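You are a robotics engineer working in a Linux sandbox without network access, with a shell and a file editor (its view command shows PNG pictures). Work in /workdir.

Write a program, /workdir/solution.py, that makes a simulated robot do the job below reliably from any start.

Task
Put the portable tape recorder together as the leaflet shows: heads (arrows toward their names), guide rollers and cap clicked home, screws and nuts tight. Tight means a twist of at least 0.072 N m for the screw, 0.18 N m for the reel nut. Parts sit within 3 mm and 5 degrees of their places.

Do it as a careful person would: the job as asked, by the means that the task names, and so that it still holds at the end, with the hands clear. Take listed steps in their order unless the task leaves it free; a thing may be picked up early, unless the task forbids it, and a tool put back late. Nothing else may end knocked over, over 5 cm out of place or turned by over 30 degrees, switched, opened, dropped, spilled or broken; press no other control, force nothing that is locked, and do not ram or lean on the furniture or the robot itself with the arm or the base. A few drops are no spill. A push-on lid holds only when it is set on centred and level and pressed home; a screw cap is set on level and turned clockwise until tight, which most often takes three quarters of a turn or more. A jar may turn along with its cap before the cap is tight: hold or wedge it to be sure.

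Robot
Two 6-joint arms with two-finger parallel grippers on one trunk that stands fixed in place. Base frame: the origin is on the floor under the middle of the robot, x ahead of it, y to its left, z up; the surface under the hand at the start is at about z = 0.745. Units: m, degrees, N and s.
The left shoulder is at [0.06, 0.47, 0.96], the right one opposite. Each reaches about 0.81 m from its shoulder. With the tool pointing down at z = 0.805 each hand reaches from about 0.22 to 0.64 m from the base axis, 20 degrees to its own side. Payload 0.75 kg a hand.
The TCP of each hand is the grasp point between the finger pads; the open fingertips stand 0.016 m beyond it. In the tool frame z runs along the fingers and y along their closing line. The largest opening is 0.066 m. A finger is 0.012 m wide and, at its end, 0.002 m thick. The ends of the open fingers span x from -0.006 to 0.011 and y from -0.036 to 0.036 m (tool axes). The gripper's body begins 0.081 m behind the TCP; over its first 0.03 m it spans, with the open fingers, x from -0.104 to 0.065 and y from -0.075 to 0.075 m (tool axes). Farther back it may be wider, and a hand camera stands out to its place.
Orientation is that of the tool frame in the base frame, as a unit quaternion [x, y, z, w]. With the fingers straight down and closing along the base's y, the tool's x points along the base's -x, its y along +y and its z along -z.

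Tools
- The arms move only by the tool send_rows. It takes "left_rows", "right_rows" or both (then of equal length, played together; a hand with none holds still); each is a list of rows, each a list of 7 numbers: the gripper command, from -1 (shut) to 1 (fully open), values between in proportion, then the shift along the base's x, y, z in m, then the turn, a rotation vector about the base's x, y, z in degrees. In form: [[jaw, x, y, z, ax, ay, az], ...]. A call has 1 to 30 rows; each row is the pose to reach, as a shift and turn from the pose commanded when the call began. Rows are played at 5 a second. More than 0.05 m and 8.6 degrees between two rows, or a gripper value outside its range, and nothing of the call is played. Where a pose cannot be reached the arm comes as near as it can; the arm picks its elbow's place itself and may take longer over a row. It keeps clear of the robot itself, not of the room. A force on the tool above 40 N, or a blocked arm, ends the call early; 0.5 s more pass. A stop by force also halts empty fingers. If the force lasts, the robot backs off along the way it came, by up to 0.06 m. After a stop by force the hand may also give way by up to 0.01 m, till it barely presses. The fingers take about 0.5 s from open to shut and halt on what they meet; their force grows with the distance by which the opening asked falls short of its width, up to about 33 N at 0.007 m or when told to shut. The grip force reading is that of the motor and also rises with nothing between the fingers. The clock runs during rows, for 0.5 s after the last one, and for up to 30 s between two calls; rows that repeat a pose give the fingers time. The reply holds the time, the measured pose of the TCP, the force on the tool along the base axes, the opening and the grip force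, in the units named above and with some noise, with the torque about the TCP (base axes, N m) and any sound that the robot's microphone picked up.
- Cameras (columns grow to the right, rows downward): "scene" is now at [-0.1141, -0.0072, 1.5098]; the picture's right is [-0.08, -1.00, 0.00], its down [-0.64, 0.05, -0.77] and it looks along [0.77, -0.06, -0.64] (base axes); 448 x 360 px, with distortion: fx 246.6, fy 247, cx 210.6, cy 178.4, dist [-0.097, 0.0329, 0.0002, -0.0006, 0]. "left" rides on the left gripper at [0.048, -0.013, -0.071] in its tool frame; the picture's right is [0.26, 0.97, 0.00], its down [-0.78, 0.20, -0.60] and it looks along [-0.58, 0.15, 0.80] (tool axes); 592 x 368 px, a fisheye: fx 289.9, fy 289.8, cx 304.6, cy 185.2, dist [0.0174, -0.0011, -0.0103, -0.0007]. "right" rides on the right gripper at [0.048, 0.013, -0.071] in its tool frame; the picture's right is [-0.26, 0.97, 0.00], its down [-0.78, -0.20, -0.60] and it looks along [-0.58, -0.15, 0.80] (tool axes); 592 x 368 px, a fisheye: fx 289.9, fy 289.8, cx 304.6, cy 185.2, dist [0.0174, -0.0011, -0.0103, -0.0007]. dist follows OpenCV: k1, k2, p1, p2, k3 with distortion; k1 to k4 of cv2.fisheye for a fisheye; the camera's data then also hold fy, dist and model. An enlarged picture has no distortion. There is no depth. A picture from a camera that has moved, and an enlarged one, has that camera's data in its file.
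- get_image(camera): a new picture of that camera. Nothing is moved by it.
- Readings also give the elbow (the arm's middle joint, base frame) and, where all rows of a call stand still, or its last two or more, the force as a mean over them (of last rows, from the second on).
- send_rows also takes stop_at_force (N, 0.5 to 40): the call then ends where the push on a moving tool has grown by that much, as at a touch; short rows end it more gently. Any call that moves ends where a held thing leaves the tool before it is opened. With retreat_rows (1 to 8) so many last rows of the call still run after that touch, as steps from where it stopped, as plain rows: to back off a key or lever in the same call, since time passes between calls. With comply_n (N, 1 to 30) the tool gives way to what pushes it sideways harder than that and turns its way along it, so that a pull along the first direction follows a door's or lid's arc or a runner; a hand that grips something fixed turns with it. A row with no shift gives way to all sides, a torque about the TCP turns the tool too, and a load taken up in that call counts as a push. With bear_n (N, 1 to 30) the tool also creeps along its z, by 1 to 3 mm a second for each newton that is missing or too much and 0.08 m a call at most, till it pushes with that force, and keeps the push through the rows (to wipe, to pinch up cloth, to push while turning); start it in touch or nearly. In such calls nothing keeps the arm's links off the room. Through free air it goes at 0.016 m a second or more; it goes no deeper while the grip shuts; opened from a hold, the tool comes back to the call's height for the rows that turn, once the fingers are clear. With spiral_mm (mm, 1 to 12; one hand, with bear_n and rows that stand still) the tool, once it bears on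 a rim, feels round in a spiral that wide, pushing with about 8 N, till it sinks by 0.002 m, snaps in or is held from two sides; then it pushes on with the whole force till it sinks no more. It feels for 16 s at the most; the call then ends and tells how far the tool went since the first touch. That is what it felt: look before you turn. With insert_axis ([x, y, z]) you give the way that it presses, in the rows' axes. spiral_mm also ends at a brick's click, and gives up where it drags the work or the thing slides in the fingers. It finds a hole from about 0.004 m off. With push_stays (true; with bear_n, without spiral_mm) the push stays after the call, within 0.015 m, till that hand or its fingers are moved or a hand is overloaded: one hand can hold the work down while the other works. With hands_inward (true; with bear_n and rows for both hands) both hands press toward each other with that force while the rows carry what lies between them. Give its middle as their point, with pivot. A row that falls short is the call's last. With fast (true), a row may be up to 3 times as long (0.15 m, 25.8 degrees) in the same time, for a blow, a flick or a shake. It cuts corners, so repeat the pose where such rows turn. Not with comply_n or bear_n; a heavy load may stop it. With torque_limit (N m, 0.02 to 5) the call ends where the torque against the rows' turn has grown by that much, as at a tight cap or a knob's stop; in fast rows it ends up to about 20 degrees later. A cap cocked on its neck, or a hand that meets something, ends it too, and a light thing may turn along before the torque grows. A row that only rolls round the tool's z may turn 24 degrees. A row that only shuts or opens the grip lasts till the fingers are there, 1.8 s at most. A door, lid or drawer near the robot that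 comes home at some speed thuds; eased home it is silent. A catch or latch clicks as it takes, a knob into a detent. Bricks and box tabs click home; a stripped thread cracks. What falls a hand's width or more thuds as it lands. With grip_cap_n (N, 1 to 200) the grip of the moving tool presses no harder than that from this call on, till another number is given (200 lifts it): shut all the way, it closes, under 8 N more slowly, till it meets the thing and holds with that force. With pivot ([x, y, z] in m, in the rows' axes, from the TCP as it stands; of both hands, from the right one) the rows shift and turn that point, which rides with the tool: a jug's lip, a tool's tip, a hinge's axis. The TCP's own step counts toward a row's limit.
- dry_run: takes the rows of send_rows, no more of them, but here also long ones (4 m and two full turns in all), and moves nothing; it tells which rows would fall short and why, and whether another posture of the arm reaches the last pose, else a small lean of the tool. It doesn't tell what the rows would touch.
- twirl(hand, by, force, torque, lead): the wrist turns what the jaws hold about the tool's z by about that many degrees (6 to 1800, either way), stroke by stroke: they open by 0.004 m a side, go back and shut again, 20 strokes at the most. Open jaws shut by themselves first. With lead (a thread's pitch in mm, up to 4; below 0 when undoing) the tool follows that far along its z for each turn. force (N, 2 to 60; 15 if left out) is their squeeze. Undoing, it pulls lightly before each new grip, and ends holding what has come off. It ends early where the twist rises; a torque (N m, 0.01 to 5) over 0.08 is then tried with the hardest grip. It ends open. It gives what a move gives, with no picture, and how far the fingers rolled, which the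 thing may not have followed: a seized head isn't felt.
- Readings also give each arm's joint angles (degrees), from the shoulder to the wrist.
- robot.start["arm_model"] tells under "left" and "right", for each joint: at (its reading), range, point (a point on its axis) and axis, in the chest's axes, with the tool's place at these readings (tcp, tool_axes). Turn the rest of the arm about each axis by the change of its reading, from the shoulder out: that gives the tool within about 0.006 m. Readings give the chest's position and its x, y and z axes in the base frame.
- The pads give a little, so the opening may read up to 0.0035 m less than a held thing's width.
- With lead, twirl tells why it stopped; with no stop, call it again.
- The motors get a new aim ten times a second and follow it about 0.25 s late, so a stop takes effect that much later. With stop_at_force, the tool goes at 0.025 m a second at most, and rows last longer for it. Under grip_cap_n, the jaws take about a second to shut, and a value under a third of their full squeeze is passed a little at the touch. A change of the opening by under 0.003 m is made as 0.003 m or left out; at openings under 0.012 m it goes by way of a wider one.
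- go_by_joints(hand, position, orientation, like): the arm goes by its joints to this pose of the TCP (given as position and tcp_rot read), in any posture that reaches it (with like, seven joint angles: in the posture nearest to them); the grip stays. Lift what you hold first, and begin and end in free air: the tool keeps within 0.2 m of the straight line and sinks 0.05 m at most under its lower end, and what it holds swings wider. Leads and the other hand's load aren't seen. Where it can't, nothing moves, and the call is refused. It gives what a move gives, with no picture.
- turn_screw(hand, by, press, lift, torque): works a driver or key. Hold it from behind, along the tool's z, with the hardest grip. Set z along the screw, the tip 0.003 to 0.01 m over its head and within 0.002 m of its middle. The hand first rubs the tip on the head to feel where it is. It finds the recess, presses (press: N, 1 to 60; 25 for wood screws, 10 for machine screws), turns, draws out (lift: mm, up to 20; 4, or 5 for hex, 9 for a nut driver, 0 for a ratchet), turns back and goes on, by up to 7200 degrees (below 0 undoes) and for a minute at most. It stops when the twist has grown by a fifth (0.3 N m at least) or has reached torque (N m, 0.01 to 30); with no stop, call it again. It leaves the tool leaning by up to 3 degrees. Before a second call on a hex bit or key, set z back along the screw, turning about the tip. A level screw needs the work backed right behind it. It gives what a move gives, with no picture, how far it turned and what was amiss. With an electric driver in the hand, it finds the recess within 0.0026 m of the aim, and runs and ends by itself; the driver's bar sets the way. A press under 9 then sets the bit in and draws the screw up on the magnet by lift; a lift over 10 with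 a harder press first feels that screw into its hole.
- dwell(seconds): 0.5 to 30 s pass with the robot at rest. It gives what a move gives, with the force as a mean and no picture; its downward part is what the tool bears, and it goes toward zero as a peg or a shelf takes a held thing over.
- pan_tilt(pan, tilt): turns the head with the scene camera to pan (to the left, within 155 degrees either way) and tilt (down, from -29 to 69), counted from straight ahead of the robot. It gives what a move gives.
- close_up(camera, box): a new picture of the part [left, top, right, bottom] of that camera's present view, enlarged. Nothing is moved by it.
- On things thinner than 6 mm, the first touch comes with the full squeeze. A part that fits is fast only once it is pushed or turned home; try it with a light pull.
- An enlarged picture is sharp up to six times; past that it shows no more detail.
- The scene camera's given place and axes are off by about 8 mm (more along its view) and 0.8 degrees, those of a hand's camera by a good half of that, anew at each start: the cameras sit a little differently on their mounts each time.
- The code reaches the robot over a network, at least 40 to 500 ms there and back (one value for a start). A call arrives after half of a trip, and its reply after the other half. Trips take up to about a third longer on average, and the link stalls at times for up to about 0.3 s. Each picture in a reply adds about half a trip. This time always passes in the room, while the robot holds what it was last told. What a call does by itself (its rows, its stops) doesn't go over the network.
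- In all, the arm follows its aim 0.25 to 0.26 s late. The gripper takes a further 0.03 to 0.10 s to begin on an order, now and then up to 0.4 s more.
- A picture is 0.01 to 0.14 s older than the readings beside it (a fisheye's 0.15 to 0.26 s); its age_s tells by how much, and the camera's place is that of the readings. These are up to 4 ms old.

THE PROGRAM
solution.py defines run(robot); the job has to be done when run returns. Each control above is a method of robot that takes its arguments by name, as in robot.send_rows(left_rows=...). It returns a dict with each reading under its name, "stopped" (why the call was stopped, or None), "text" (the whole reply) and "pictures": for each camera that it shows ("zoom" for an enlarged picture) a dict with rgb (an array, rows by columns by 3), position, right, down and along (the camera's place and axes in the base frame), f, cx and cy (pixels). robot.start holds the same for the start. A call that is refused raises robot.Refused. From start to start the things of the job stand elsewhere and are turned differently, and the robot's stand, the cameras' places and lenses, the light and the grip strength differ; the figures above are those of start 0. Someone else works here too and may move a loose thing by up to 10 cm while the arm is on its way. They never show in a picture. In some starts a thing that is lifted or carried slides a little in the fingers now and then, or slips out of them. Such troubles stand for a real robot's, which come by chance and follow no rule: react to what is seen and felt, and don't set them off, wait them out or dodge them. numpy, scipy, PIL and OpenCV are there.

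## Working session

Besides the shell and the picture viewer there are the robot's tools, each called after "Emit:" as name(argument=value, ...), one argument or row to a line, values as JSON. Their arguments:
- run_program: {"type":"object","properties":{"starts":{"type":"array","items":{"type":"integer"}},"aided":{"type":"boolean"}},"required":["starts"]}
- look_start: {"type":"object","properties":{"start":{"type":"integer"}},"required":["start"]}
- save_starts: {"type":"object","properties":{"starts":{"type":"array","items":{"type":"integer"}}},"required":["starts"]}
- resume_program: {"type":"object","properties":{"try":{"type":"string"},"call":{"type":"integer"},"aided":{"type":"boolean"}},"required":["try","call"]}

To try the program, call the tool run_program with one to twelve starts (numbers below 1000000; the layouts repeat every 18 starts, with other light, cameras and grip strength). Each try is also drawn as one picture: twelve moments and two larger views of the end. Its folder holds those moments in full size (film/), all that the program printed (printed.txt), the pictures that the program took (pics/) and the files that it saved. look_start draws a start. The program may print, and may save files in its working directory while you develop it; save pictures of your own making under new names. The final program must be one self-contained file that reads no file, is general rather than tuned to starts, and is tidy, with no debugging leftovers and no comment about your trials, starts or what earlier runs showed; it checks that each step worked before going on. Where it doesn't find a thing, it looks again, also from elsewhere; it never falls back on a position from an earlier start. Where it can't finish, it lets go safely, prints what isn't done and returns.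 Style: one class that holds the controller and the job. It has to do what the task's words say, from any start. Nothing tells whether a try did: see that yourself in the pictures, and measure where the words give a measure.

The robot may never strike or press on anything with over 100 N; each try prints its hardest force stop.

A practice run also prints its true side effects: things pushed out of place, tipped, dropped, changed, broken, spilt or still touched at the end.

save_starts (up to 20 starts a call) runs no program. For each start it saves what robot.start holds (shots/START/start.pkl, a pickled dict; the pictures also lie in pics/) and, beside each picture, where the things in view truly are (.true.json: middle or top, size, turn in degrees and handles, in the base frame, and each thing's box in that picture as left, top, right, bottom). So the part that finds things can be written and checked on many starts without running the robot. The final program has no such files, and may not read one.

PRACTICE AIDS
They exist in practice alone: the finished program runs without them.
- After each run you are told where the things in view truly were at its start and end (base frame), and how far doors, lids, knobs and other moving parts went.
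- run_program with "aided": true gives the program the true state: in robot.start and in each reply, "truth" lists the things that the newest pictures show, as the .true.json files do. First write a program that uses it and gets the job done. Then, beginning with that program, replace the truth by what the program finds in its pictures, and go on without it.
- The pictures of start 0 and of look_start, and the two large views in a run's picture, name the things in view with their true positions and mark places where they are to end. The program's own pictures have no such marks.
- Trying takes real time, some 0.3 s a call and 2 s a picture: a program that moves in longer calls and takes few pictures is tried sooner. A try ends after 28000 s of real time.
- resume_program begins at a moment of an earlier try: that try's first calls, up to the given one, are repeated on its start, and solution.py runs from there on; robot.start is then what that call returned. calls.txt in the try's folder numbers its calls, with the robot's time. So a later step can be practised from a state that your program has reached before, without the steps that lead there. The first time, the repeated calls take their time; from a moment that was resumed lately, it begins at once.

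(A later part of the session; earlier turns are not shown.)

```bash
cd /workdir/dev; cat src/f_job.py
```

```text
    # ---- bringing a held part onto its seat

    def over(self, seat, goal, height):
        """The tool's pose that holds the part so high (mm) over its goal."""
        return self.recorder() @ shift(z=height) @ goal @ inv(self.held.pose)

    def aside(self, seat):
        """The shift from a seat's axis toward the hole of the loose part that has to be passed on the way there."""
        mouth = seat.pose @ shift(z=seat.clear)
        for thing in self.things:
            if thing.seat and thing.name == seat.through:
                return shift(*0.7 * (self.recorder() @ (thing.pose @ inv(thing.seat.pose) @ mouth - mouth))[:2, 3] / MM)
        return np.eye(4)

    def height_above(self, hand, goal):
        """How far (mm) the held part is above its goal."""
        return (self.tool(hand) @ self.held.pose - self.recorder() @ goal)[2, 3] / MM

    def sight_both(self, hand, seat, loose):
        view = self.look(hand)
        if not self.sight_held(view, loose):
            raise Mishap(f"the {seat.name} sits askew in the fingers")
        if not (self.sight_recorder(view) or self.sight_recorder(self.look(hand, (60, 0, 540, 368)))):
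            raise Mishap("the recorder is not where it was")
        for thing in self.things:
            if thing.seat and thing.name == seat.through:
                self.measure(view, thing)

    def offer(self, hand, seat, goal):
        """Holds the part in line with its seat, just clear of the pin or hole."""
        self.travel(hand, self.over(seat, goal, seat.clear + 20))
        self.offered = SimpleNamespace(thing=self.held, seat=seat, pose=shift(z=seat.rest) @ goal, hand=hand)
        for loose, height, within in ((True, 7, 1), (False, 3, 0.5)):
            self.sight_both(hand, seat, loose)
            if np.linalg.norm(wrist_of(hand, self.over(seat, goal, seat.rest))) > SAFE_REACH + (1 if seat.through else 6) * MM:
                raise Mishap(f"the {seat.name} has turned in the fingers, and its place is now out of reach")
            self.settle(hand, self.aside(seat) @ self.over(seat, goal, seat.clear + height), within, 6)

    def ease(self, hand, seat, goal):
        """Lowers a screw or the cover by small steps and with a light touch, since a push tips the one and drags the other.
        A screw draws the cover into line, and feels round for its hole where it is caught. False if it does not get down."""
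        spots = [(0, 0), *disc(0.9, corners=6), *disc(1.6, corners=8)]
        if not seat.through:
            self.follow(hand, line(self.tool(hand), self.over(seat, goal, 22), 2))
        for _ in range(55):
            height, load = self.height_above(hand, goal), self.reply[hand + "_ft_force"][2]
            spots = spots[int(load > 3.8):]
            if height < seat.rest + (3.5 if load > 3.8 else 1.5) or not spots:
                break
            aim = shift(*spots[0]) @ (self.aside(seat) if height > seat.clear - 2 else np.eye(4)) @ self.over(seat, goal, height)
            miss = self.tip_miss(hand, aim)[:2]
            astray = np.hypot(*miss)
            step = 2.6 if seat.rest + 4 < height < seat.clear - 5 else np.clip(2 - 2 * astray, 0.4, 1.3)
            self.nudge(hand, shift(*miss * (astray < 0.4), -np.clip(4.8 - load, 0, step)) @ aim, sinking=True)
        return self.height_above(hand, goal) < seat.rest + 3.5

    def slide(self, hand, seat, goal):
        """Lowers the held part to where it rests; False if it does not get there. A part that is caught at the mouth is
        moved in circles; farther down it is pushed harder."""
        radii, pushes, mouth = [1.2, 2.2, 3], [6, 10, 15], seat.clear - 4
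        for depth in (0.5, 2.8):
            self.creep(hand, self.over(seat, goal, max(seat.clear - depth, seat.rest)), 0.6, 4)
        while (height := self.height_above(hand, goal)) > seat.rest + 1:
            self.check_grip(hand, self.held)
            self.follow(hand, line(self.over(seat, goal, height), self.over(seat, goal, max(height - 5, seat.rest - 3)), 2))
            now = self.height_above(hand, goal)
            if now > max(height - 1.5, seat.rest + 1):
                if now > mouth and radii:
                    circle = disc(radii.pop(0), corners=8)
                    spots = (*circle / 2, *circle, (0, 0))
                    self.follow(hand, [shift(*spot) @ self.over(seat, goal, now - 1) for spot in spots], pushes=3)
                elif now <= mouth and pushes:
                    self.follow(hand, [self.over(seat, goal, now - 1)] * 3, pushes=pushes.pop(0))
                else:
                    return now < seat.rest + 3.5
        return True

    def press(self, hand, most):
        """Pushes straight down ever harder, till a snap is heard."""
        aim = self.tool(hand)
        for push in np.linspace(10, most, 5):
            if self.snapped or self.follow(hand, [aim] * 3, pushes=push - np.array([4, 2, 0])):
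                break
            aim[2, 3] = self.tool(hand)[2, 3]
        self.follow(hand, [self.tool(hand)] * 2)
        return self.snapped

    def press_in(self, hand, seat, goal):
        """Presses the held part into its catch, setting it straight before each push; False if it stands on the rim."""
        for most in (26, 30, 34):
            self.sight_both(hand, seat, most > 26)
            if most > 26 and self.height_above(hand, goal) > seat.clear - 2:
                return False
            self.settle(hand, self.over(seat, goal, min(self.height_above(hand, goal), seat.rest)), 0.7, 4)
            self.held.latched = self.press(hand, most)
            if self.held.latched:
                break
        if self.held.latched and self.held.kind.period == 360:
            self.sight_both(hand, seat, True)
            self.follow(hand, [self.over(seat, goal, self.height_above(hand, goal))] * 4, pushes=(4, 4, 8, 12))
        return True

    def swing(self, hand, seat, by, drop=0, push=0):
        """Turns the gripped part about its seat's axis."""
        start, centre = self.tool(hand), (self.recorder() @ seat.pose)[:3, 3]
        shares = np.linspace(0, 1, int(abs(by) / 8) + 3)[1:]
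        self.follow(hand, [shift(z=-drop * share) @ swung(start, centre, by * share) for share in shares], pushes=push)

    def retake(self, thing):
        """Lifts a part off its seat, to be put on anew."""
        stroke = self.plan_stroke(thing, self.upright(thing), abs(TURNS))
        self.clasp(thing, stroke)
        goal = thing.seat.pose @ turn("z", yaw_of(thing.pose))
        self.offered = SimpleNamespace(thing=thing, seat=thing.seat, pose=thing.pose, hand=stroke.hand)
        thing.pose, thing.seat, self.held = inv(self.tool(stroke.hand)) @ self.pose_of(thing), None, thing
        thing.pose[1, 3] -= (thing.pose @ thing.kind.holds[0])[1, 3]
        self.lift(stroke.hand, 12)
        return stroke.hand, goal

    def insert(self, seat):
        """Fetches a part and slides it onto its seat; there it is clicked in, or a nut is started on its thread."""
        hand, goal = self.retake(self.thing_on(seat)) if self.thing_on(seat) else self.fetch(seat)
        thing, gently, self.snapped = self.held, seat.name in ("head cover", "screw"), False
        clicks = seat.task == "click" and (thing.kind.period < 360 or abs(yaw_of(goal)) < 15)
        for _ in range(5 if seat.through else 3):
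            self.offer(hand, seat, goal)
            if (self.ease if gently else self.slide)(hand, seat, goal) and (not clicks or self.press_in(hand, seat, goal)):
                break
            self.lift(hand, seat.clear + 5 - self.height_above(hand, goal))
        else:
            raise Mishap(f"the {seat.name} does not go onto its place")
        if not gently:
            if seat.task == "screw":
                self.swing(hand, seat, -50, 1, 4)
            self.follow(hand, [self.tool(hand)])
        self.release(hand)
        thing.pose, thing.seat = inv(self.recorder()) @ thing.pose, seat
        self.inspect(hand, thing)
        if not self.lodged(seat):
            raise Mishap(f"the {seat.name} stands on the rim of its hole")
        self.leg, self.offered, self.barred = None, None, []

    # ---- working on a part that is on its seat

    def height_of(self, thing):
        return (thing.pose - thing.seat.pose)[2, 3] / MM

    def lodged(self, seat):
        """The part on a seat, unless it is a screw that has not gone down its hole."""
        thing = self.thing_on(seat)
        return None if thing and seat.through and self.height_of(thing) > seat.rest + 3.5 else thing

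    def upright(self, thing):
        """The pose in the world that a fitted part has when it stands straight on its seat."""
        yaw = yaw_of(thing.pose) * (thing.kind.period > 90)
        return self.recorder() @ thing.seat.pose @ shift(z=self.height_of(thing)) @ turn("z", yaw)

    def measure(self, view, thing):
        """Measures how a part sits on its seat; False if it does not show there."""
        part, guess, cover = thing.kind, self.upright(thing), thing.name == "head cover"
        doubts = [spread((0.5, 0.5, 2), (2, 2, 5))] * 2
        if cover:  # it has play on its pillars
            guess[:2, 3] = (self.recorder() @ thing.pose)[:2, 3]
            doubts = spread(1.3, (0.5, 0.5, 1.3)), spread(3, (1, 1, 3))
        elif thing.seat.through:
            doubts[1] = spread((1, 1, 5), 7)
        found = fit_either(self.restated(view, thing), part.shape, guess, *doubts)
        if thing.seat.task == "click" and part.period == 360 and not thing.latched:
            self.paint(view, view.hand)
            found = find(view, part, [np.eye(4)], guess[:3, 3], 0.002, ((1, 1, 2), (5, 5, 6)), 2)
        pose = inv(self.recorder()) @ found.pose
        shows = (found.score > (0.25 if thing.latched else 0.42) and found.points >= 35 * cover
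                 and np.linalg.norm((pose - thing.seat.pose)[:2, 3]) < (6 if cover else 4) * MM and tilt_of(pose) < 14)
        if shows:
            thing.pose = pose
        return shows

    def inspect(self, hand, thing):
        """Looks at a part on its seat. One that is not there is struck off."""
        view = self.look(hand)
        self.sight_recorder(view)
        if not self.measure(view, thing):
            self.offered = SimpleNamespace(thing=thing, seat=thing.seat, pose=thing.pose, hand=hand)
            self.things = [other for other in self.things if other is not thing]
            raise Mishap(f"the {thing.name} does not show on its place")

    def plan_stroke(self, thing, pose, penalty):
        stroke = best_stroke(thing.kind, pose, self.reliefs(thing), penalty, thing.kind.period < 90)
        if not np.isfinite(stroke.cost):
            raise Mishap(f"the {thing.name} cannot be gripped on its place")
        return stroke

    def clasp(self, thing, stroke):
        """Grips a fitted part."""
        hand = stroke.hand
        self.travel(hand, shift(z=22) @ self.upright(thing) @ stroke.grasp, min(thing.kind.width + 9, 66))
        self.inspect(hand, thing)
        self.settle(hand, shift(z=8) @ self.upright(thing) @ stroke.grasp, 0.8)
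        self.settle(hand, self.upright(thing) @ stroke.grasp, 0.7, 4)
        self.grip(hand, 0)
        self.check_grip(hand, thing)

    def unclasp(self, hand, thing):
        self.grip(hand, min(thing.kind.width + 9, 66))
        self.lift(hand, 22)
        self.inspect(hand, thing)

    def set_home(self, thing):
        """Sees that a loosely fitting part is all the way down."""
        if self.height_of(thing) > 2.5:
            stroke = self.plan_stroke(thing, self.upright(thing), abs(TURNS))
            self.clasp(thing, stroke)
            self.follow(stroke.hand, line(self.tool(stroke.hand), shift(z=-self.height_of(thing)) @ self.tool(stroke.hand), 1), pushes=6)
            thing.pose[2, 3] = thing.seat.pose[2, 3] + MM
            self.unclasp(stroke.hand, thing)
        if self.height_of(thing) > 2.8:
            raise Mishap(f"the {thing.name} does not go all the way down")

    def aim_head(self, thing):
        """Turns a head's arrow toward its name, or as far that way as the hand can; once there, presses it home."""
        left = abs(wrapped(yaw_of(thing.pose) + TURNS))
        stroke = self.plan_stroke(thing, self.upright(thing), left / 40 + 2 * (left > 7) + abs(TURNS) / 500)
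        self.clasp(thing, stroke)
        left, self.snapped = wrapped(yaw_of(thing.pose) + stroke.by), False
        by = stroke.by - left * (abs(left) < 12)
        self.swing(stroke.hand, thing.seat, by + np.sign(by), 0, 2)
        thing.pose = thing.pose @ turn("z", by)
        if abs(left) < 12 and not thing.latched and self.press(stroke.hand, 32):
            thing.latched, thing.pose[2, 3] = True, thing.seat.pose[2, 3]
        self.unclasp(stroke.hand, thing)

    def push_home(self, thing):
        """Presses on a part from above with the fingertips."""
        gap = 14 if thing.name == "guide roller" else 1
        top = shift(z=corners_of(thing.kind.shape)[:, 2].max() / MM)
        grasps = tools_for((top @ turn("z", np.arange(0, 360, 10)))[:, None], LEANS, 0.01).reshape(-1, 4, 4)
        tools = shift(z=2) @ self.upright(thing) @ grasps
        costs = np.array([tool_costs(hand, tools, self.reliefs(), gap, push=CLICK) for hand in HANDS])
        if not np.isfinite(costs.min()):
            raise Mishap(f"the top of the {thing.name} is out of reach")
        hand, grasp, self.snapped = HANDS[costs.min(1).argmin()], grasps[costs.min(0).argmin()], False
        self.travel(hand, shift(z=20) @ self.upright(thing) @ grasp, 40)
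        self.inspect(hand, thing)
        self.settle(hand, shift(z=4) @ self.upright(thing) @ grasp, 0.8, gap=gap)
        self.creep(hand, shift(z=-2) @ self.upright(thing) @ grasp, 0.8)
        if self.press(hand, 22 if thing.latched else 37):
            thing.latched, thing.pose[2, 3] = True, thing.seat.pose[2, 3]
        self.lift(hand, 22)
        self.grip(hand, 40)
        self.inspect(hand, thing)

    def click(self, thing):
        """Sees that a part is clicked home, and that a head's arrow points at its name. A part that stays down after
        two of the hardest pushes is home, even if its snap was not heard."""
        head, twists, pushes = thing.kind.period == 360, 0, 0
        while twists + pushes < 6:
            askew = abs(wrapped(yaw_of(thing.pose))) * head
            thing.latched |= pushes > 1 and askew < 10 and self.height_of(thing) < 1.5
            aimed = askew < (2.5 if twists < 2 else 4)
            if thing.latched and aimed and (pushes or head * tilt_of(thing.pose) < 2):
                return
            if thing.latched and not aimed or head and not thing.latched and (askew > 10 or twists < pushes):
                self.aim_head(thing)
                twists += 1
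            else:
                self.push_home(thing)
                pushes += 1
        raise Mishap(f"the {thing.name} does not click home")

    def tighten(self, thing):
        """Turns a screw or nut clockwise, stroke by stroke, till it withstands ever more twist three times running, or till
        it has been turned on well past the length of its thread, with the fingers slipping on it."""
        seat, (lowest, twist) = thing.seat, THREADS[thing.name]
        penalty = np.where(TURNS < 0, 200 / abs(TURNS + 0.01), np.inf)
        stroke = self.plan_stroke(thing, shift(z=lowest + 0.7) @ self.recorder() @ seat.pose, penalty)
        hand, angles = stroke.hand, np.linspace(0, stroke.by, 2 * int(-stroke.by / 16) + 3)

        def tool(angle, up=0):
            return shift(z=up + max(lowest - self.height_of(thing), 0)) @ self.upright(thing) @ turn("z", angle) @ stroke.grasp

        self.clasp(thing, stroke)
        advance, left, streak, withstood = -stroke.by / 360 * seat.pitch, seat.rest + 2, 0, False
        for count in itertools.count(1):
            left = min(left, self.height_of(thing) + 2.5)
            thing.pose[2, 3] -= np.clip(self.height_of(thing), 0, advance) * MM
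            path = [tool(angle) for angle in angles]
            stopped = self.follow(hand, path[1:], 0, pushes=2, torque_limit=twist + 0.025 * streak) or ""
            reached = np.argmin([np.linalg.norm(apart(each, self.tool(hand))[3:]) for each in path])
            streak = (streak + 1) * ("torque" in stopped and self.height_of(thing) < 1.5)
            withstood |= streak > 0
            if self.holds(hand, thing):
                left -= advance
            elif stopped and self.height_of(thing) < 0.7 and reached > len(path) / 2:
                left -= advance / 2
            if left < 0 or streak > 2 or count * advance > seat.rest + 5 or not self.lodged(seat):
                break
            self.glide(hand, [tool(angle, 5) for angle in angles[reached::-2]] + [tool(0, 3)] * 2, thing.kind.width + 12, fast=True)
            if count % 4 == 0:
                self.inspect(hand, thing)
            self.creep(hand, tool(0), 1, 3)
        self.unclasp(hand, thing)
        if self.height_of(thing) > 2 or not withstood and (left > 0 or thing.name == "reel nut"):
            raise Mishap(f"the {thing.name} is not tight yet")

    # ---- bringing the recorder within reach

    def berth(self):
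        """A pose nearer to the robot and square to it, to which only loose parts are in the recorder's way; None if there is none."""
        here = self.recorder()
        fixed = [body for thing in self.things if thing.name in CLUTTER for body in placed(thing.kind.shape, thing.pose)]
        relief, way = reliefs_of(self.floor, fixed)[1], -unit(here[:2, 3])
        for length in np.arange(np.clip(np.hypot(*here[:2, 3]) / MM - 520, 25, 130), 5, -5):
            berth = shift(*way * length) @ here @ turn("z", -wrapped(yaw_of(here), 90))
            outline = carry(berth, level(np.vstack([np.linspace((-150, y), (150, y), 60) for y in (-117, 105)]), 0))
            if np.percentile(heights_at(relief, outline), 90) < TABLE + 3 * MM:
                return berth
        return None

    def clear_way(self, berth):
        """Sets aside the parts that the recorder would run into, or come too near to."""
        case = np.vstack([level(oblong(-150, 150, -117, 105), z) for z in (-69, 4)])
        swept = lump(np.vstack([carry(self.recorder(), case), carry(berth, case)]))
        arrived = reliefs_of(self.floor * 0, placed(RECORDER.shape, shift(x=-20) @ berth))[2]
        for thing in [thing for thing in self.things if thing.name in KINDS and not thing.seat]:
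            if heights_at(arrived, carry(thing.pose, footprint(thing.kind))).any():
                self.set_aside(thing, swept)

    def tow(self, berth):
        """Draws the recorder along the table with both hands, by a pair of its pins."""
        pins = pin_grasps(self.recorder(), self.reliefs())
        if not np.isfinite(pins.cost):
            raise Mishap("the recorder's pins are out of reach")
        for hand, grasp in pins.grasps.items():
            self.travel(hand, shift(z=30) @ self.recorder() @ grasp, 24, hand == HANDS[0])
            self.sight_recorder(self.look(hand))
            self.settle(hand, self.recorder() @ grasp, 1, 5)
            self.grip(hand, 0)
            if self.gap(hand) < 2:
                raise Mishap("the pin is not between the fingers")
        ways = {hand: ((berth - self.recorder()) @ grasp)[:3, 3] for hand, grasp in pins.grasps.items()}
        self.play({hand: [frame(origin=share * (way + TOW_LAG * unit(way))) @ tool_at(hand, self.arms[hand].aim)
                          for share in np.linspace(0, 1, 31)[1:]] for hand, way in ways.items()})
        for hand in HANDS:
            self.follow(hand, [self.tool(hand)])
        for hand in HANDS:
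            self.grip(hand, 24)
            self.lift(hand, 35)

    def draw_nearer(self):
        """Brings the recorder's seats within easy reach, as far as there is room."""
        for _ in range(4):
            berth = None if within_reach(self.recorder(), self.floor) else self.berth()
            if berth is None:
                break
            self.clear_way(berth)
            self.tow(berth)
            self.survey()
        self.moored = True

    # ---- the job

    def next_seat(self):
        """The first seat in the leaflet's order that needs work. Screws and nuts are started in pairs, then tightened."""
        for step in LEAFLET:
            unfinished = [seat for seat in step if not (self.thing_on(seat) and self.thing_on(seat).done)]
            if unfinished:
                return min(unfinished, key=lambda seat: seat.task == "screw" and bool(self.lodged(seat)))
        return None

    def advance(self, seat):
        thing = self.lodged(seat)
        if thing:
            {"set": self.set_home, "click": self.click, "screw": self.tighten}[seat.task](thing)
            thing.done = True
        elif self.moored:
            self.insert(seat)
        else:
            self.draw_nearer()

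    def let_go(self):
        """Puts what is held back where it was taken, and opens and raises the hands."""
        if self.held and self.leg and self.holds(self.leg.hand, self.held):
            with suppress(Mishap):
                self.lift(self.leg.hand, 40)
                self.put_down(self.leg.hand, self.leg.start)
                self.offered = None
        self.things, self.held = [thing for thing in self.things if thing is not self.held], None
        for hand in HANDS:
            if not self.arms[hand].parked:
                self.grip(hand, min(self.gap(hand) + 10, 66))
                self.follow(hand, line(self.tool(hand), shift(z=30) @ self.tool(hand), 7))

    def recover(self):
        """Frees the hands and takes stock. A part that was lost over its seat may have landed on it."""
        self.let_go()
        self.barred += [self.leg] * bool(self.leg)
        offered, self.offered, self.leg = self.offered, None, None
        if offered:
            thing = offered.thing
            thing.seat, thing.pose = offered.seat, offered.pose
            self.things = [other for other in self.things if other is not thing] + [thing]
            with suppress(Mishap):
                self.hover(offered.hand, self.pose_of(thing)[:3, 3], backs=(70, 100))
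                self.inspect(offered.hand, thing)
            self.offered = None
        self.survey()

    def run(self):
        """Works through the leaflet. After a mishap it takes stock and goes on from what it then finds."""
        self.reply = self.robot.pan_tilt(pan=0, tilt=48)
        mishaps, shaken = Counter(), True
        while (seat := self.next_seat()) and mishaps[id(seat)] < 8:
            try:
                if shaken:
                    self.recover()
                else:
                    self.advance(seat)
                shaken = False
            except (Mishap, self.robot.Refused, ValueError) as mishap:
                print(f"{seat.name}: {mishap}")
                mishaps[id(seat)] += 1
                shaken = True
        if self.next_seat():
            self.let_go()
            print("Not done:", ", ".join(seat.name for seat in SEATS if not (self.thing_on(seat) and self.thing_on(seat).done)))
        for hand in HANDS:
            self.park(hand)


def run(robot):
    Assembler(robot).run()
```

```bash
cd /workdir/dev; sed -n 1,330p src/e_robot.py
```

```text
# ---------------------------------------------------------------- the robot

LAG = np.radians([[-0.2, -1.6, -0.55, -0.12, -0.3, -0.12], [0.2, -0.5, -0.1, 0.12, -0.05, 0.12]])
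LAG_RANGE = np.radians(1.3)
PLAY = np.radians([0.4, 1.0, 0.5, 0.3, 0.25, 0.25])
STIFFNESS = np.array([100, 255, 180, 60, 110, 15])
READ_SIGNS = {"left": (-1, 1, 1, -1, 1, -1), "right": (1, 1, 1, 1, 1, 1)}
FINGERTIPS, TOW_LAG = shift(z=15), 11 * MM
LEAN_BACK = {"left": frame(origin=(0.2, 0.68, 1)) @ leaning(55, 0), "right": frame(origin=(0.2, -0.68, 1)) @ leaning(-55, 0)}
OFFSETS, MOUNT = {"left": slice(0, 6), "right": slice(12, 18)}, {"left": slice(6, 12), "right": slice(18, 24)}
FLEX, PLACE = slice(24, 30), slice(30, 36)
FLEX_SPREAD = spread(0.7, 0.3)
TILE = np.array([90, 72])


class Mishap(Exception):
    """A step did not work out; the job looks again and tries anew."""


def loose_thing(name, pose, height):
    """A thing's pose is in the world while it lies about, in the tool's frame while held, and in the recorder's on its seat."""
    return SimpleNamespace(name=name, kind=THINGS[name], pose=pose, level=height, seat=None, latched=False, done=False)


def doubt_about(part, pose, millimetres, degrees):
    """The covariance, in a part's frame, of steps about its middle along and around the base's axes."""
    return seen_from(inv(pose) @ frame(origin=carry(pose, part.middle)), spread(millimetres, degrees))


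def line(start, end, millimetres, degrees=7.5):
    """Evenly spaced poses from one pose (left out) to another."""
    step = apart(start, end)
    count = int(max(np.linalg.norm(step[:3]) / MM / millimetres, np.degrees(np.linalg.norm(step[3:])) / degrees)) + 1
    return [nudged(start, step * (i + 1) / count) for i in range(count)]


def bearing(hand, point):
    """The heading (degrees) from a shoulder to a point."""
    return np.degrees(np.arctan2(*(point - SHOULDER[hand])[1::-1]))


def jacobian(hand, joints):
    """The tool's shift and turn, in the base's axes, for a turn of each joint."""
    tool, moved = tool_at(hand, joints), tool_at(hand, joints + 1e-5 * np.eye(6))
    return np.c_[moved[:, :3, 3] - tool[:3, 3], rotvec(moved[:, :3, :3] @ tool[:3, :3].T)].T / 1e-5


class Assembler:
    """The controller and the job."""

    def __init__(self, robot):
        self.robot, self.reply = robot, robot.start
        self.arms = {hand: SimpleNamespace(aim=self.joints(hand), lag=LAG.copy(), rising=np.ones(6, bool), jaw=1.0, parked=False,
                                           mount=inv(self.read_pose(hand)) @ camera_pose(robot.start["pictures"][hand]))
                     for hand in HANDS}
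        self.mats = dict.fromkeys(HANDS + ("scene",), np.array([4.8, -0.1, -0.15]))
        self.errors, self.doubt = np.zeros(36), np.zeros((36, 36))
        self.surveyed, self.seen, self.looked_from = None, None, np.eye(4)
        self.floor, self.bare = np.full(MAP_SIZE, TABLE, np.float32), np.zeros(MAP_SIZE, bool)
        self.things, self.refuted, self.barred = [], [], []
        self.held, self.offered, self.leg = None, None, None
        self.snapped, self.moored = False, False

    # ---- where the hands and the recorder are

    def read_pose(self, hand):
        return frame(Rotation.from_quat(self.reply[hand + "_tcp_rot"]).as_matrix(), self.reply[hand + "_position"])

    def joints(self, hand):
        """The motors' angles, made finer than their readings with the help of the tool's pose."""
        angles = np.radians(np.delete(self.reply[hand + "_joint angles"], 2)) * READ_SIGNS[hand]
        tool, pose = tool_at(hand, angles), self.read_pose(hand)
        miss = np.r_[pose[:3, 3] - tool[:3, 3], rotvec(pose[:3, :3] @ tool[:3, :3].T)]
        weights = np.array([5, 5, 5, 0.8, 0.8, 0.8])
        gain = jacobian(hand, angles) * weights[:, None]
        return angles + np.linalg.solve(gain.T @ gain + np.eye(6), gain.T @ (miss * weights))

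    def gap(self, hand):
        return self.reply[hand + "_width"] / MM

    def tool(self, hand, errors=None, joints=None):
        """Where the tool truly is, as far as the pictures have told."""
        errors = self.errors if errors is None else errors
        joints = self.joints(hand) if joints is None else joints
        return nudged(tool_at(hand, joints + errors[OFFSETS[hand]]), errors[FLEX])

    def mount(self, hand, errors=None):
        return nudged(self.arms[hand].mount, (self.errors if errors is None else errors)[MOUNT[hand]])

    def recorder(self, errors=None):
        return nudged(self.surveyed, (self.errors if errors is None else errors)[PLACE])

    def scenery(self, *without):
        """The shapes of the recorder and of the things that lie about or are fitted, in the world."""
        return placed(lumps(RECORDER.shape), self.recorder()) + [
            body for thing in self.things if not any(thing is other for other in without)
            for body in placed(lumps(thing.kind.shape), self.pose_of(thing))]

    def landmarks(self):
        """The round parts that are home, and the shape of the recorder with them in its own frame."""
        things = [thing for thing in self.things if thing.done and thing.kind.period < 360]
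        fitted = [each for thing in things for each in placed(thing.kind.shape, inv(self.recorder()) @ self.pose_of(thing))]
        return things, RECORDER.shape + [each for each in fitted if each.facing is None]

    def ledges(self):
        """The level faces of the recorder on which a loose part may lie, by their heights."""
        ledges = {TABLE + DECK: placed(DECK_TOP, self.recorder())}
        for thing in self.things:
            if thing.seat and thing.name == "head cover":
                ledges[TABLE + DECK + COVER] = placed(COVER_TOP, self.pose_of(thing))
        return ledges

    def thing_on(self, seat):
        return next((thing for thing in self.things if thing.seat is seat), None)

    def pose_of(self, thing):
        if thing.done:
            return self.recorder() @ thing.seat.pose @ turn("z", yaw_of(thing.pose))
        return self.recorder() @ thing.pose if thing.seat else thing.pose

    def reliefs(self, *without):
        return reliefs_of(self.floor, self.scenery(*without))

    # ---- moving

    def play(self, paths, **options):
        """Plays paths of poses as rows, for one hand or both; tells why the robot stopped early, if it did."""
        rows = {}
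        for hand, poses in paths.items():
            poses, base = np.array(poses), tool_at(hand, self.arms[hand].aim)
            turns = np.degrees(rotvec(poses[:, :3, :3] @ base[:3, :3].T))
            jaws = np.full(len(poses), self.arms[hand].jaw)
            rows[hand + "_rows"] = np.c_[jaws, poses[:, :3, 3] - base[:3, 3], turns].round(7).tolist()
        self.reply = reply = self.robot.send_rows(**rows, **options)
        self.snapped |= "snap" in reply["text"]
        for hand, poses in paths.items():
            arm = self.arms[hand]
            arm.aim, arm.parked = joints_for(hand, poses[-1]), False
            if reply["stopped"] or "out of reach" in reply["text"]:
                arm.aim = self.joints(hand) + arm.lag.mean(0)
                self.swing_to(hand, arm.aim)
        return reply["stopped"]

    def send(self, hand, aims, gap=None, **options):
        """Takes an arm through joint aims, after setting the fingers if asked."""
        arm = self.arms[hand]
        ends = tool_at(hand, np.array([arm.aim, *aims]))
        steps = [pose for start, end in zip(ends, ends[1:]) for pose in line(start, end, 48, 25 if options.get("fast") else 8.4)]
        if gap is not None:
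            steps, arm.jaw = [ends[0]] + steps, float(np.clip(gap / 33 - 1, -1, 1))
        for first in range(0, len(steps), 30):
            if stopped := self.play({hand: steps[first:first + 30]}, **options):
                return stopped
        return None

    def swing_to(self, hand, aim):
        """Gives an arm a new aim by its joints, whatever it was told before, if the robot finds a way there."""
        pose = tool_at(hand, aim)
        with suppress(self.robot.Refused):
            self.reply = self.robot.go_by_joints(
                hand=hand, position=pose[:3, 3].tolist(), orientation=Rotation.from_matrix(pose[:3, :3]).as_quat().tolist(),
                like=np.insert(np.degrees(aim) * READ_SIGNS[hand], 2, 0).tolist())
            self.arms[hand].aim = aim

    def follow(self, hand, tools, gap=None, pushes=0, **options):
        """Takes the tool through true poses, allowing for the joints' sag and friction, and pushing down (N) if asked."""
        arm, before, aims = self.arms[hand], self.joints(hand), []
        unflexed = np.array(tools) @ inv(nudged(np.eye(4), self.errors[FLEX]))
        wanted = joints_for(hand, unflexed, SAFE_REACH) - self.errors[OFFSETS[hand]]
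        for joints, push in zip(wanted, np.broadcast_to(pushes, len(wanted))):
            moves = (abs(joints - before) > np.radians(0.12)) & (push < 6)
            arm.rising, before = np.where(moves, joints > before, arm.rising), np.where(moves, joints, before)
            aims.append(joints + np.where(arm.rising, arm.lag[1], arm.lag[0]) - jacobian(hand, joints)[2] * push / STIFFNESS)
        return self.send(hand, aims, gap, **options)

    def glide(self, hand, tools, gap=None, fast=False):
        """Follows poses through free air."""
        stopped = self.follow(hand, tools, gap, fast=fast)
        if stopped:
            raise Mishap(stopped)
        self.learn_lag(hand)

    def touching(self, hand):
        return self.reply[hand + "_ft_force"][2] > 5.5

    def learn_lag(self, hand):
        """Notes how far the joints rest behind their aims. Only the shoulder's lag is learnt for each direction apart."""
        if not self.touching(hand):
            arm = self.arms[hand]
            change = arm.aim - self.joints(hand) - np.where(arm.rising, arm.lag[1], arm.lag[0])
            arm.lag += change
            arm.lag[int(not arm.rising[1]), 1] -= change[1]
            arm.lag = arm.lag.clip(LAG - LAG_RANGE, LAG + LAG_RANGE)

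    def tip(self, tool):
        """The point that has to be placed exactly: the fingertips, or the leading end of the held part."""
        return (tool @ (self.held.pose @ shift(z=self.held.kind.lead) if self.held else FINGERTIPS))[:3, 3]

    def nudge(self, hand, goal, sinking=False):
        """A small, slow step toward a pose. The large joints turn back only for a good reason, and the wrist makes up for them.
        While the tool is sinking, the shoulder only lowers the arm."""
        arm, tool = self.arms[hand], self.tool(hand)
        gain, tip = jacobian(hand, self.joints(hand)), self.tip(tool)
        gain[:3] += np.cross(gain[3:].T, tip - tool[:3, 3]).T
        miss = np.r_[self.tip(goal) - tip, rotvec(goal[:3, :3] @ tool[:3, :3].T)]
        weights, large, options = np.array([1000, 1000, 800, 50, 50, 30]), np.arange(6) < 3, []
        for flips in np.ndindex(2, 2, 2, 1, 1, 1):
            rising = arm.rising ^ np.bool_(flips)
            found = lsq_linear(np.vstack([gain * weights[:, None], 40 * np.eye(6)]), np.r_[miss * weights, np.zeros(6)],
                               (np.where(large & rising, 0, -1), np.where(large & ~rising, 0, 1)), "bvls")
            options.append((found.cost + 0.3 * sum(flips) + 100 * (sinking and not rising[1]), found.x))
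        step = 0.9 * min(options, key=lambda option: option[0])[1]
        back = (abs(step) > np.radians(0.03)) & ((step > 0) != arm.rising)
        arm.rising = arm.rising ^ back
        step += 0.7 * back * np.sign(step) * PLAY
        stopped = self.send(hand, [arm.aim + step])
        if stopped:
            raise Mishap(stopped)

    def tip_miss(self, hand, goal):
        return (self.tip(self.tool(hand)) - self.tip(goal)) / MM

    def creep(self, hand, goal, within, tries=6):
        """Nudges the tip to within so many millimetres of a pose, but no lower than what it meets."""
        for _ in range(tries):
            miss = self.tip_miss(hand, goal)
            blocked = max(miss[2], 0) * self.touching(hand)
            if np.hypot(*miss[:2]) < within and abs(miss[2] - blocked) < max(1.5 * within, 1.2):
                return True
            self.nudge(hand, shift(z=blocked) @ goal)
        return False

    def settle(self, hand, goal, within, pace=12, gap=None):
        """Brings the tool down to a pose, as exactly as asked if friction allows."""
        for _ in range(2):
            step = apart(self.tool(hand), goal)
            if np.linalg.norm(step[:3]) > 4.5 * MM or np.linalg.norm(step[3:]) > np.radians(1.5) or gap:
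                above = shift(z=1.5) @ goal
                detour = [shift(z=5) @ above] if self.tool(hand)[2, 3] < above[2, 3] + MM else []
                self.glide(hand, line(self.tool(hand), (detour + [above])[0], pace) + [above] * len(detour), gap)
            there, gap = self.creep(hand, goal, within), None
            self.learn_lag(hand)
            if there:
                break
        if np.linalg.norm(self.tip_miss(hand, goal)) > 12:
            raise Mishap("the hand is held up")

    def travel(self, hand, goal, gap=None, alone=True):
        """Up, across and down to a pose, clear of everything on the way."""
        if alone:
            self.park(HANDS[hand == "left"])
        here = self.tool(hand)
        first, last = joints_for(hand, here), joints_for(hand, goal)
        count = int(max(np.linalg.norm(goal[:3, 3] - here[:3, 3]) / 0.04, np.degrees(np.linalg.norm(last - first)) / 9)) + 2
        shares = np.linspace(0, 1, count + 1)
        shares = 0.5 * shares + 0.25 * (1 - np.cos(np.pi * shares))
        path = tool_at(hand, first + shares[:, None] * (last - first))
        path[:, :3, 3] = here[:3, 3] + shares[:, None] * (goal[:3, 3] - here[:3, 3])
        points = np.vstack(hand_points(50) + ((carry(self.held.pose, footprint(self.held.kind)),) if self.held else ()))
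        fine = np.array([[nudged(a, share * apart(a, b)) for share in np.linspace(0, 1, 6)] for a, b in zip(path, path[1:])])
        rise = (22 - headroom(self.reliefs(self.held)[2], fine.reshape(-1, 4, 4), points)).reshape(count, -1) * MM
        needed = np.where(rise > 0, fine[..., 2, 3] + rise, 0).max(1)
        rows_away = abs(np.arange(count + 1)[:, None] - np.arange(count) - 0.5)
        path[:, 2, 3] = np.maximum(path[:, 2, 3], (needed - 0.025 * np.maximum(rows_away - 2.5, 0)).max(1))
        self.glide(hand, line(here, path[0], 25) + list(path[1:]) + line(path[-1], goal, 20), gap)

    def park(self, hand):
        """Takes an arm out of the other's way and out of the head camera's view."""
        arm, goal = self.arms[hand], joints_for(hand, LEAN_BACK[hand])
        if not arm.parked:
            here = self.tool(hand)
            if here[2, 3] < 0.98:
                self.follow(hand, line(here, frame(origin=(0, 0, 1 - here[2, 3])) @ here, 40))
            self.swing_to(hand, goal)
            if abs(self.joints(hand) - goal).max() > 0.15:
                self.send(hand, np.linspace(arm.aim, goal, 21)[1:])
                self.swing_to(hand, goal)
            arm.lag, arm.parked = LAG.copy(), True

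    def lift(self, hand, by):
        self.glide(hand, line(self.tool(hand), shift(z=by) @ self.tool(hand), 7))

    def grip(self, hand, gap):
        self.send(hand, [], gap)

    # ---- looking with a hand's camera

    def look(self, hand, box=(140, 0, 470, 330)):
        """A view from a resting hand. What the arm's flex was elsewhere is forgotten as it moves on."""
        self.send(hand, [self.arms[hand].aim])
        picture = self.robot.close_up(camera=hand, box=list(box))["pictures"]["zoom"]
        step, self.looked_from = apart(self.looked_from, self.tool(hand)), self.tool(hand)
        kept = np.exp(-np.linalg.norm(step[:3]) / 0.12 - np.linalg.norm(step[3:]) / 0.7)
        self.errors[FLEX] *= kept
        self.doubt[FLEX] *= kept
        self.doubt[:, FLEX] *= kept
        self.doubt[FLEX, FLEX] += (1 - kept ** 2) * FLEX_SPREAD
        self.doubt[PLACE, PLACE] += spread((0.1, 0.1, 0), (0, 0, 0.02))
        view = make_view(picture, np.eye(4))
        view.hand = hand
        return self.restated(view)

    def paint(self, view, camera, height=TABLE, names=()):
        """Sorts a view's colours, taking the table or a ledge for the ground of the things named."""
        mat = mat_tint(view)
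        if mat is not None:
            self.mats[camera] = mat
        add_paints(view, self.mats[camera], self.ledge_mask(view, height) if height > TABLE else None, "screw" in names)

    def ledge_mask(self, view, height, margin=0):
        """The pixels in which a ledge is not hidden by the fingers or by what is fixed to the recorder."""
        fixed = view.screens + self.scenery(*(thing for thing in self.things if not thing.seat))
        higher = [body for body in fixed if body.points[:, 2].max() > height + 3 * MM]
        return silhouette(view, self.ledges().get(height, [])) & ~silhouette(view, higher, margin)

    def restated(self, view, *without):
        """The view with the camera's pose as now believed, and with all that can hide things from it but those given."""
        tool = self.tool(view.hand)
        view.pose = tool @ self.mount(view.hand)
        view.screens = placed(fingers_shape(self.gap(view.hand), 75, 1), tool)
        for thing in self.things:
            if not any(thing is other for other in without):
                if thing is self.held:
                    view.screens += placed(lumps(thing.kind.shape), tool @ thing.pose)
                elif thing.seat:
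                    view.screens += placed(lumps(thing.kind.shape), self.pose_of(thing))
        return view
```

```bash
cd /workdir/dev; sed -n 330,650p src/e_robot.py
```

```text
    def observe(self, view, shape, predict, least):
        """Corrects the errors' estimate by where a shape, predicted from them in the camera's frame, shows in a view.
        Where it shows poorly, the estimate may be worse than thought."""
        guess, best = predict(self.errors), None
        gain = np.array([apart(guess, predict(self.errors + step)) for step in 1e-5 * np.eye(36)]).T / 1e-5
        for doubt in (self.doubt, 2 * self.doubt):
            covariance = gain @ doubt @ gain.T + spread(0.15, 0.08)
            wide = best or np.trace(covariance[3:, 3:]) > np.radians(0.75) ** 2
            found = fit(view, shape, view.pose @ guess, covariance, 8 if wide else 0)
            if not best or found.score > best[0].score + 0.1:
                best = found, doubt, covariance
            if best[0].score > 0.68:
                break
        found, doubt, covariance = best
        if found.score < least:
            return False
        spreads = doubt @ gain.T
        self.errors = self.errors + spreads @ np.linalg.solve(covariance, apart(view.pose @ guess, found.pose))
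        self.doubt = doubt - spreads @ np.linalg.solve(np.eye(6) + found.information @ covariance, found.information) @ spreads.T
        return True

    def sight_recorder(self, view, least=0.4):
        hand, joints, (things, shape) = view.hand, self.joints(view.hand), self.landmarks()
        return self.observe(self.restated(view, *things), shape, lambda errors: inv(
            self.tool(hand, errors, joints) @ self.mount(hand, errors)) @ self.recorder(errors), least)

    def sight_fingers(self, view):
        """The black fingers show best in a picture whose bright parts are flattened."""
        dark = make_view(dict(rgb=np.minimum(view.rgb, np.uint8(np.percentile(view.rgb, 60) * 0.6)), f=view.f,
                              cx=view.centre[0], cy=view.centre[1]), view.pose)
        return self.observe(dark, fingers_shape(self.gap(view.hand)), lambda errors: inv(self.mount(view.hand, errors)), 0.8)

    def hover(self, hand, point, side=0, lean=-30, backs=(110, 150, 190)):
        """Holds the open hand so that its camera looks at a point."""
        options = np.array([frame(origin=point) @ leaning(bearing(hand, point) + side + 180 * (lean < 0) + veer, np.sign(lean) * tilt)
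                            @ turn("y", -20) @ shift(z=-back) @ turn("y", 20)
                            for veer in (0, -15, 15) for tilt in abs(lean) + np.array([0, 10, 20, 30]) for back in backs])
        costs = tool_costs(hand, options, self.reliefs(), 66) + 0.015 * np.arange(len(options))
        if not np.isfinite(costs.min()):
            raise Mishap("a place to look from is out of reach")
        self.travel(hand, options[costs.argmin()], 66)

    def calibrate(self, hand):
        """Learns the camera's mount from the fingers, and the joints' offsets from the recorder seen in several postures."""
        middle, sights = self.recorder()[:3, 3] + (-0.04, 0.05 if hand == "left" else -0.05, 0), 0
        for side, lean in ((0, -30), (35, 25), (-35, -40)):
            self.hover(hand, middle, side, lean)
            view = self.look(hand, (120, 0, 488, 368))
            self.sight_fingers(view)
            sights += self.sight_recorder(view, 0.55)
        if sights < 2:
            raise Mishap(f"the {hand} camera does not make out the recorder")

    # ---- surveying the table

    def overview(self):
        """One sharp picture of the table from the head, with the arms out of its way."""
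        for hand in HANDS:
            self.park(hand)
        picture = self.robot.get_image(camera="scene")["pictures"]["scene"]
        whole = make_view(picture, camera_pose(picture))
        spots = pixels(whole, level(oblong(190, 850, -560, 600), TABLE / MM)).clip(0, whole.size)
        columns, rows = (np.linspace(low, high - tile, int(np.ceil((high - low - 4) / (tile - 4)))).astype(int).tolist()
                         for low, high, tile in zip(spots.min(0), spots.max(0), TILE))
        picture = stitch([self.robot.close_up(camera="scene", box=[x, y, *(TILE + (x, y)).tolist()])["pictures"]["zoom"]
                          for y in rows for x in columns])
        view = make_view(picture, camera_pose(picture))
        self.paint(view, "scene")
        view.table = table_mask(view)
        blank(view, ~view.table)
        return view

    def spot_recorder(self, view):
        """The recorder's pose as the head's camera has it."""
        shape = self.landmarks()[1]
        if self.seen is not None:
            found = fit(view, shape, self.seen, spread((6, 6, 0.3), (0.05, 0.05, 2)), 6)
            if found.score > 0.6:
                return found.pose
        found = find_recorder(view)
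        if not found or found.score < 0.45:
            raise Mishap("the recorder is not to be seen")
        return found.pose

    def learn_robot(self, view, seen):
        """Starts the estimate of all errors afresh from a first sight of the recorder."""
        self.errors, self.doubt = np.zeros(36), np.zeros((36, 36))
        self.surveyed = frame(righted(seen)[:3, :3], ground(view, pixels(view, seen[:3, 3]), TABLE + DECK))
        self.doubt[PLACE, PLACE] = spread((14, 14, 1), (0.1, 0.1, 1.5))
        for hand in HANDS:
            self.doubt[OFFSETS[hand], OFFSETS[hand]] = np.diag(np.radians([0.5, 0.5, 0.5, 1.5, 1.5, 3.5]) ** 2)
            self.doubt[MOUNT[hand], MOUNT[hand]] = spread((3.5, 3.5, 6), 0.6)
        for hand in HANDS:
            self.calibrate(hand)

    def survey(self):
        """Finds the recorder and all loose things anew. The first time, it has the arms calibrated on the recorder."""
        self.things = [thing for thing in self.things if thing.seat]
        view = self.overview()
        seen, first = self.spot_recorder(view), self.seen is None
        if first:
            self.learn_robot(view, seen)
        else:
            moved = apart(self.seen, seen) * (1, 1, 0, 0, 0, 1)
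            if np.linalg.norm(moved[:2]) > 1.5 * MM or abs(moved[5]) > np.radians(0.5):
                self.surveyed = nudged(self.recorder(), moved) @ inv(self.recorder()) @ self.surveyed
                self.doubt[PLACE, PLACE] += spread((4, 4, 0), (0, 0, 1))
        self.seen, view.pose = seen, self.recorder() @ inv(seen) @ view.pose
        self.list_things(view, first)

    def things_on(self, view, camera, names, height):
        """Finds things on the table or on a ledge: their names, their fits and that height."""
        margin = 3 if camera == "scene" else 7
        self.paint(view, camera, height, names)
        blank(view, ~self.ledge_mask(view, height, margin) if height > TABLE else silhouette(view, view.screens + self.scenery(), margin))
        return [(name, each, height) for name, each in find_things(view, names, height, self.refuted)]

    def list_things(self, view, first):
        """Lists the parts that are still to be fitted. Those that do not show clearly on the table may lie on the deck,
        but from this far a screw there cannot be told from a pin's shadow."""
        wanted = [seat.name for seat in SEATS if not self.thing_on(seat)]
        blank(view, silhouette(view, self.scenery(), 3))
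        found = [(name, each, TABLE) for name, each in find_things(view, wanted + list(CLUTTER), TABLE, self.refuted)]
        self.floor, self.bare = floor_of(view, view.table)
        unsure = Counter(wanted) - Counter(name for name, each, _ in found if each.merit > 1.15) - Counter(screw=2)
        if unsure and not first:
            found += self.things_on(view, "scene", list(unsure.elements()), TABLE + DECK)
        wanted += CLUTTER
        for name, each, height in sorted(found, key=lambda option: -option[1].merit):
            if name in wanted:
                wanted.remove(name)
                self.things.append(loose_thing(name, each.pose, height))

    def search(self, seat):
        """Looks for a seat's part with the hands' cameras, where the head's may not see it: on the recorder, then around it."""
        x, y, _ = self.recorder()[:3, 3]
        above = carry(self.recorder(), level([seat.pose[:2, 3] / MM, (-70, -10), (70, -10)], 0))
        beside = [(x + ahead, y + side * aside, TABLE) for side in (1, -1) for ahead, aside in ((0, 0.24), (0.16, 0.12))]
        for spot in np.array([*above, *beside[:2], *((0.29, aside, TABLE) for aside in (0.35, 0.17, 0, -0.17, -0.35)), *beside[2:]]):
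            hand, on_recorder = HANDS[int(spot[1] < 0)], spot[2] > TABLE
            with suppress(Mishap):
                self.hover(hand, spot, backs=(120, 160) if on_recorder else (180, 220))
                view = self.look(hand, (130, 0, 480, 350))
                if on_recorder:
                    self.sight_recorder(view, 0.55)
                for height in [TABLE, *self.ledges()] if on_recorder else [TABLE]:
                    for name, found, _ in self.things_on(self.restated(view), hand, [seat.name] * (1 + 2 * (height > TABLE)), height):
                        if found.merit > 1.1 if height == TABLE else found.merit > 1 and found.score > 0.45:
                            self.things.append(loose_thing(name, found.pose, height))
                            return
        raise Mishap(f"the {seat.name} is nowhere to be seen")

    # ---- taking and placing

    def sight_resting(self, view, thing):
        """Finds a loose thing in a hand's view, near where it was last seen; False if it does not show there."""
        part, before, others = thing.kind, thing.pose, self.scenery(thing)
        self.paint(view, view.hand, thing.level, [thing.name])
        blank(view, silhouette(view, view.screens) | silhouette(view, others) & ~silhouette(view, placed(part.shape, before), 25))
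        view.screens += others
        if part.radius > 0.05:
            found = fit(view, part.shape, before, doubt_about(part, before, (5, 5, 1.5), (0.5, 0.5, 4)), 6)
            found.colour = match(view, part, [found.pose], 0)[0][0]
        else:
            rests = part.rests + part.perches
            where = np.r_[carry(before, part.middle)[:2], thing.level], 0.02, ((2, 2, 1.5), (0.5, 0.5, 6)), 0, before
            found = find(view, part, rests, *where)
            if found.score < 0.55:
                found = max([found] + [find(view, part, [rest], *where) for rest in rests],
                            key=lambda each: each.colour + 0.8 * each.score)
        in_place = np.linalg.norm(carry(found.pose, part.middle) - carry(before, part.middle)) < 8 * MM
        shows = found.colour + found.score > (0.85 if in_place else 1)
        if thing.level > TABLE:
            buried = heights_at(self.reliefs(thing)[0], carry(found.pose, footprint(part))) > thing.level + 5 * MM
            shows = shows and found.score > 0.42 and buried.mean() < 0.25
        if shows:
            thing.pose = nearest_copy(part, found.pose, before)
        return shows

    def visit(self, thing, spot, backs=(80, 110, 150)):
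        """A hand's view from above a spot on the table, in which a loose thing is found anew; else its place is doubted."""
        hand = HANDS[int(spot[1] < 0)]
        self.refuted.append((thing.name, thing.pose[:3, 3]))
        self.hover(hand, spot, backs=backs)
        view = self.look(hand, (110, 0, 500, 368))
        if not self.sight_resting(view, thing):
            raise Mishap(f"the {thing.name} is not where it was")
        self.refuted.pop()
        return view

    def sight_cover(self, thing):
        """Looks at the cover from beside it, to tell its open side from its closed one."""
        evidence = 0
        for spot in sorted(carry(thing.pose, [(0, side * 0.09, 0) for side in (-1, 1)]), key=lambda spot: spot[0]):
            if abs(evidence) < 0.1:
                evidence += closed_side(self.visit(thing, spot, (130, 170)), thing.pose)
        thing.pose = thing.pose @ turn("z", 180 * (evidence < 0))

    def take(self, thing, leg):
        """Grips a resting thing as planned, after two looks from ever nearer; False if it lies otherwise than thought."""
        hand, part = leg.hand, thing.kind
        thing.pose, leg.name, self.leg = leg.start, thing.name, leg

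        def grasp(back=0, up=0):
            return shift(z=up + leg.rise) @ tools_for(thing.pose @ leg.hold, leg.lean, part.room, part.bite) @ shift(z=-back)

        self.travel(hand, grasp(40, 20), min(part.width + 30, 66))
        if not self.sight_resting(self.look(hand), thing):
            self.visit(thing, carry(thing.pose, part.middle))
            return False
        if np.degrees(np.linalg.norm(apart(leg.start, thing.pose)[3:])) > 25:
            return False
        self.settle(hand, grasp(10, 12), 1.5, gap=min(part.width + 9, 66))
        view = self.look(hand, (185, 40, 425, 280))
        view.screens += self.scenery(thing)
        found = fit_either(view, part.shape, thing.pose, doubt_about(part, thing.pose, (1, 1, 0.8), (0.5, 0.5, 1.5)),
                           doubt_about(part, thing.pose, 4, (1, 1, 3)), 0)
        if found.score < 0.3:
            return False
        thing.pose = nearest_copy(part, found.pose, thing.pose)
        self.settle(hand, grasp(4, 8), 0.6)
        self.settle(hand, grasp(), 0.6, 4)
        self.grip(hand, 0)
        leg.start, thing.pose, self.held = thing.pose, inv(self.tool(hand)) @ thing.pose, thing
        thing.pose[1, 3] -= (thing.pose @ leg.hold)[1, 3]
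        self.check_grip(hand, thing)
        self.lift(hand, 15)
        return True

    def holds(self, hand, thing):
        return abs(self.gap(hand) - thing.kind.width + 1.5) < 3.5 + 0.04 * thing.kind.width

    def check_grip(self, hand, thing):
        if not self.holds(hand, thing):
            raise Mishap(f"the {thing.name} is not between the fingers")

    def sight_held(self, view, loose):
        """Measures how the held thing sits between the fingers; False if it does not show there."""
        thing, tool = self.held, self.tool(view.hand)
        self.check_grip(view.hand, thing)
        doubts = (spread((1.5, 0.4, 1.5), (2, 4, 2)) if loose else spread((0.6, 0.3, 0.6), (1, 1.5, 1)),
                  spread((3.5, 0.4, 3.5), (2, 12, 2)))
        found = fit_either(self.restated(view, thing), thing.kind.shape, tool @ thing.pose,
                           *(seen_from(inv(thing.pose) @ shift(z=12), doubt) for doubt in doubts))
        if found.score > 0.35:
            thing.pose = inv(tool) @ found.pose
        return found.score > 0.35

    def release(self, hand):
        """Opens a little, then draws the hand straight up."""
        thing, tool = self.held, self.tool(hand)
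        self.grip(hand, min(thing.kind.width + 9, 66))
        thing.pose, self.held = tool @ thing.pose, None
        self.lift(hand, 25)

    def put_down(self, hand, pose):
        thing = self.held
        self.travel(hand, shift(z=20) @ pose @ inv(thing.pose))
        self.sight_held(self.look(hand), True)
        goal = pose @ inv(thing.pose)
        self.settle(hand, shift(z=6) @ goal, 2)
        self.follow(hand, line(self.tool(hand), shift(z=-1.5) @ goal, 3))
        self.release(hand)
        thing.pose, thing.level = pose, TABLE + DECK * (pose[2, 3] > TABLE + DECK / 2)

    def set_aside(self, thing, taken=()):
        """Moves a loose part to an open spot, off the shapes given, if need be by its ends; False if it cannot."""
        part, later = thing.kind, reliefs_of(self.floor, self.scenery(thing) + list(taken))
        for grasped in [part] * 2 + ([endways(part, thing.pose)] * 2 if abs(thing.pose[2, 2]) < 0.5 else []):
            spots = np.concatenate(parking_poses(grasped, later[0], self.bare, thing.pose[2, 2] < 0.9) or [np.zeros((0, 4, 4))])
            if len(spots):
                leg = first_leg(grasped, thing.pose, spots, grasp_costs(grasped, spots, later), self.reliefs(thing))
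                thing.kind = grasped
                if np.isfinite(leg.cost) and self.take(thing, leg):
                    self.put_down(leg.hand, leg.end)
                    thing.kind, self.leg = part, None
                    return True
                thing.kind = part
        return False

    def make_room(self, thing):
        """Frees a part that cannot be gripped where it lies, by setting it or one of its neighbours aside."""
        def between(other):
            return np.linalg.norm(other.pose[:3, 3] - thing.pose[:3, 3]) - other.kind.radius * (other is not thing)

        loose = sorted((other for other in self.things if other.name in KINDS and not other.seat), key=between)
        if not any(self.set_aside(other, placed(thing.kind.shape, thing.pose)) for other in loose
                   if between(other) < thing.kind.radius + 25 * MM):
            raise Mishap(f"there is no way to bring the {thing.name} to its place")

    def fetch(self, seat):
        """Takes a part for a seat in a grasp that suits it, handing it over or turning it on the table if need be."""
        if not any(thing.name == seat.name and not thing.seat for thing in self.things):
            self.search(seat)
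        if seat.name == "head cover":
            self.sight_cover(next(thing for thing in self.things if thing.name == seat.name))
        barred = [leg for leg in self.barred if leg.name == seat.name]
        for attempt in range(8):
            options = []
            for thing in self.things:
                if thing.name == seat.name and not thing.seat:
                    reliefs = self.reliefs(thing)
                    goals, costs = seat_costs(seat, self.recorder(), reliefs)
                    options.append((first_leg(thing.kind, thing.pose, self.recorder() @ goals, costs, reliefs, self.bare, barred), thing))
            leg, thing = min(options, key=lambda option: option[0].cost)
            if not np.isfinite(leg.cost):
                if attempt % 2:
                    self.make_room(thing)
                else:
                    self.visit(thing, carry(thing.pose, thing.kind.middle))
            elif not self.take(thing, leg):
                barred.append(leg)
            elif leg.last:
                return leg.hand, inv(self.recorder()) @ leg.end
            else:
                self.put_down(leg.hand, leg.end)
        raise Mishap(f"the {seat.name} could not be brought into a fit grasp")
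```

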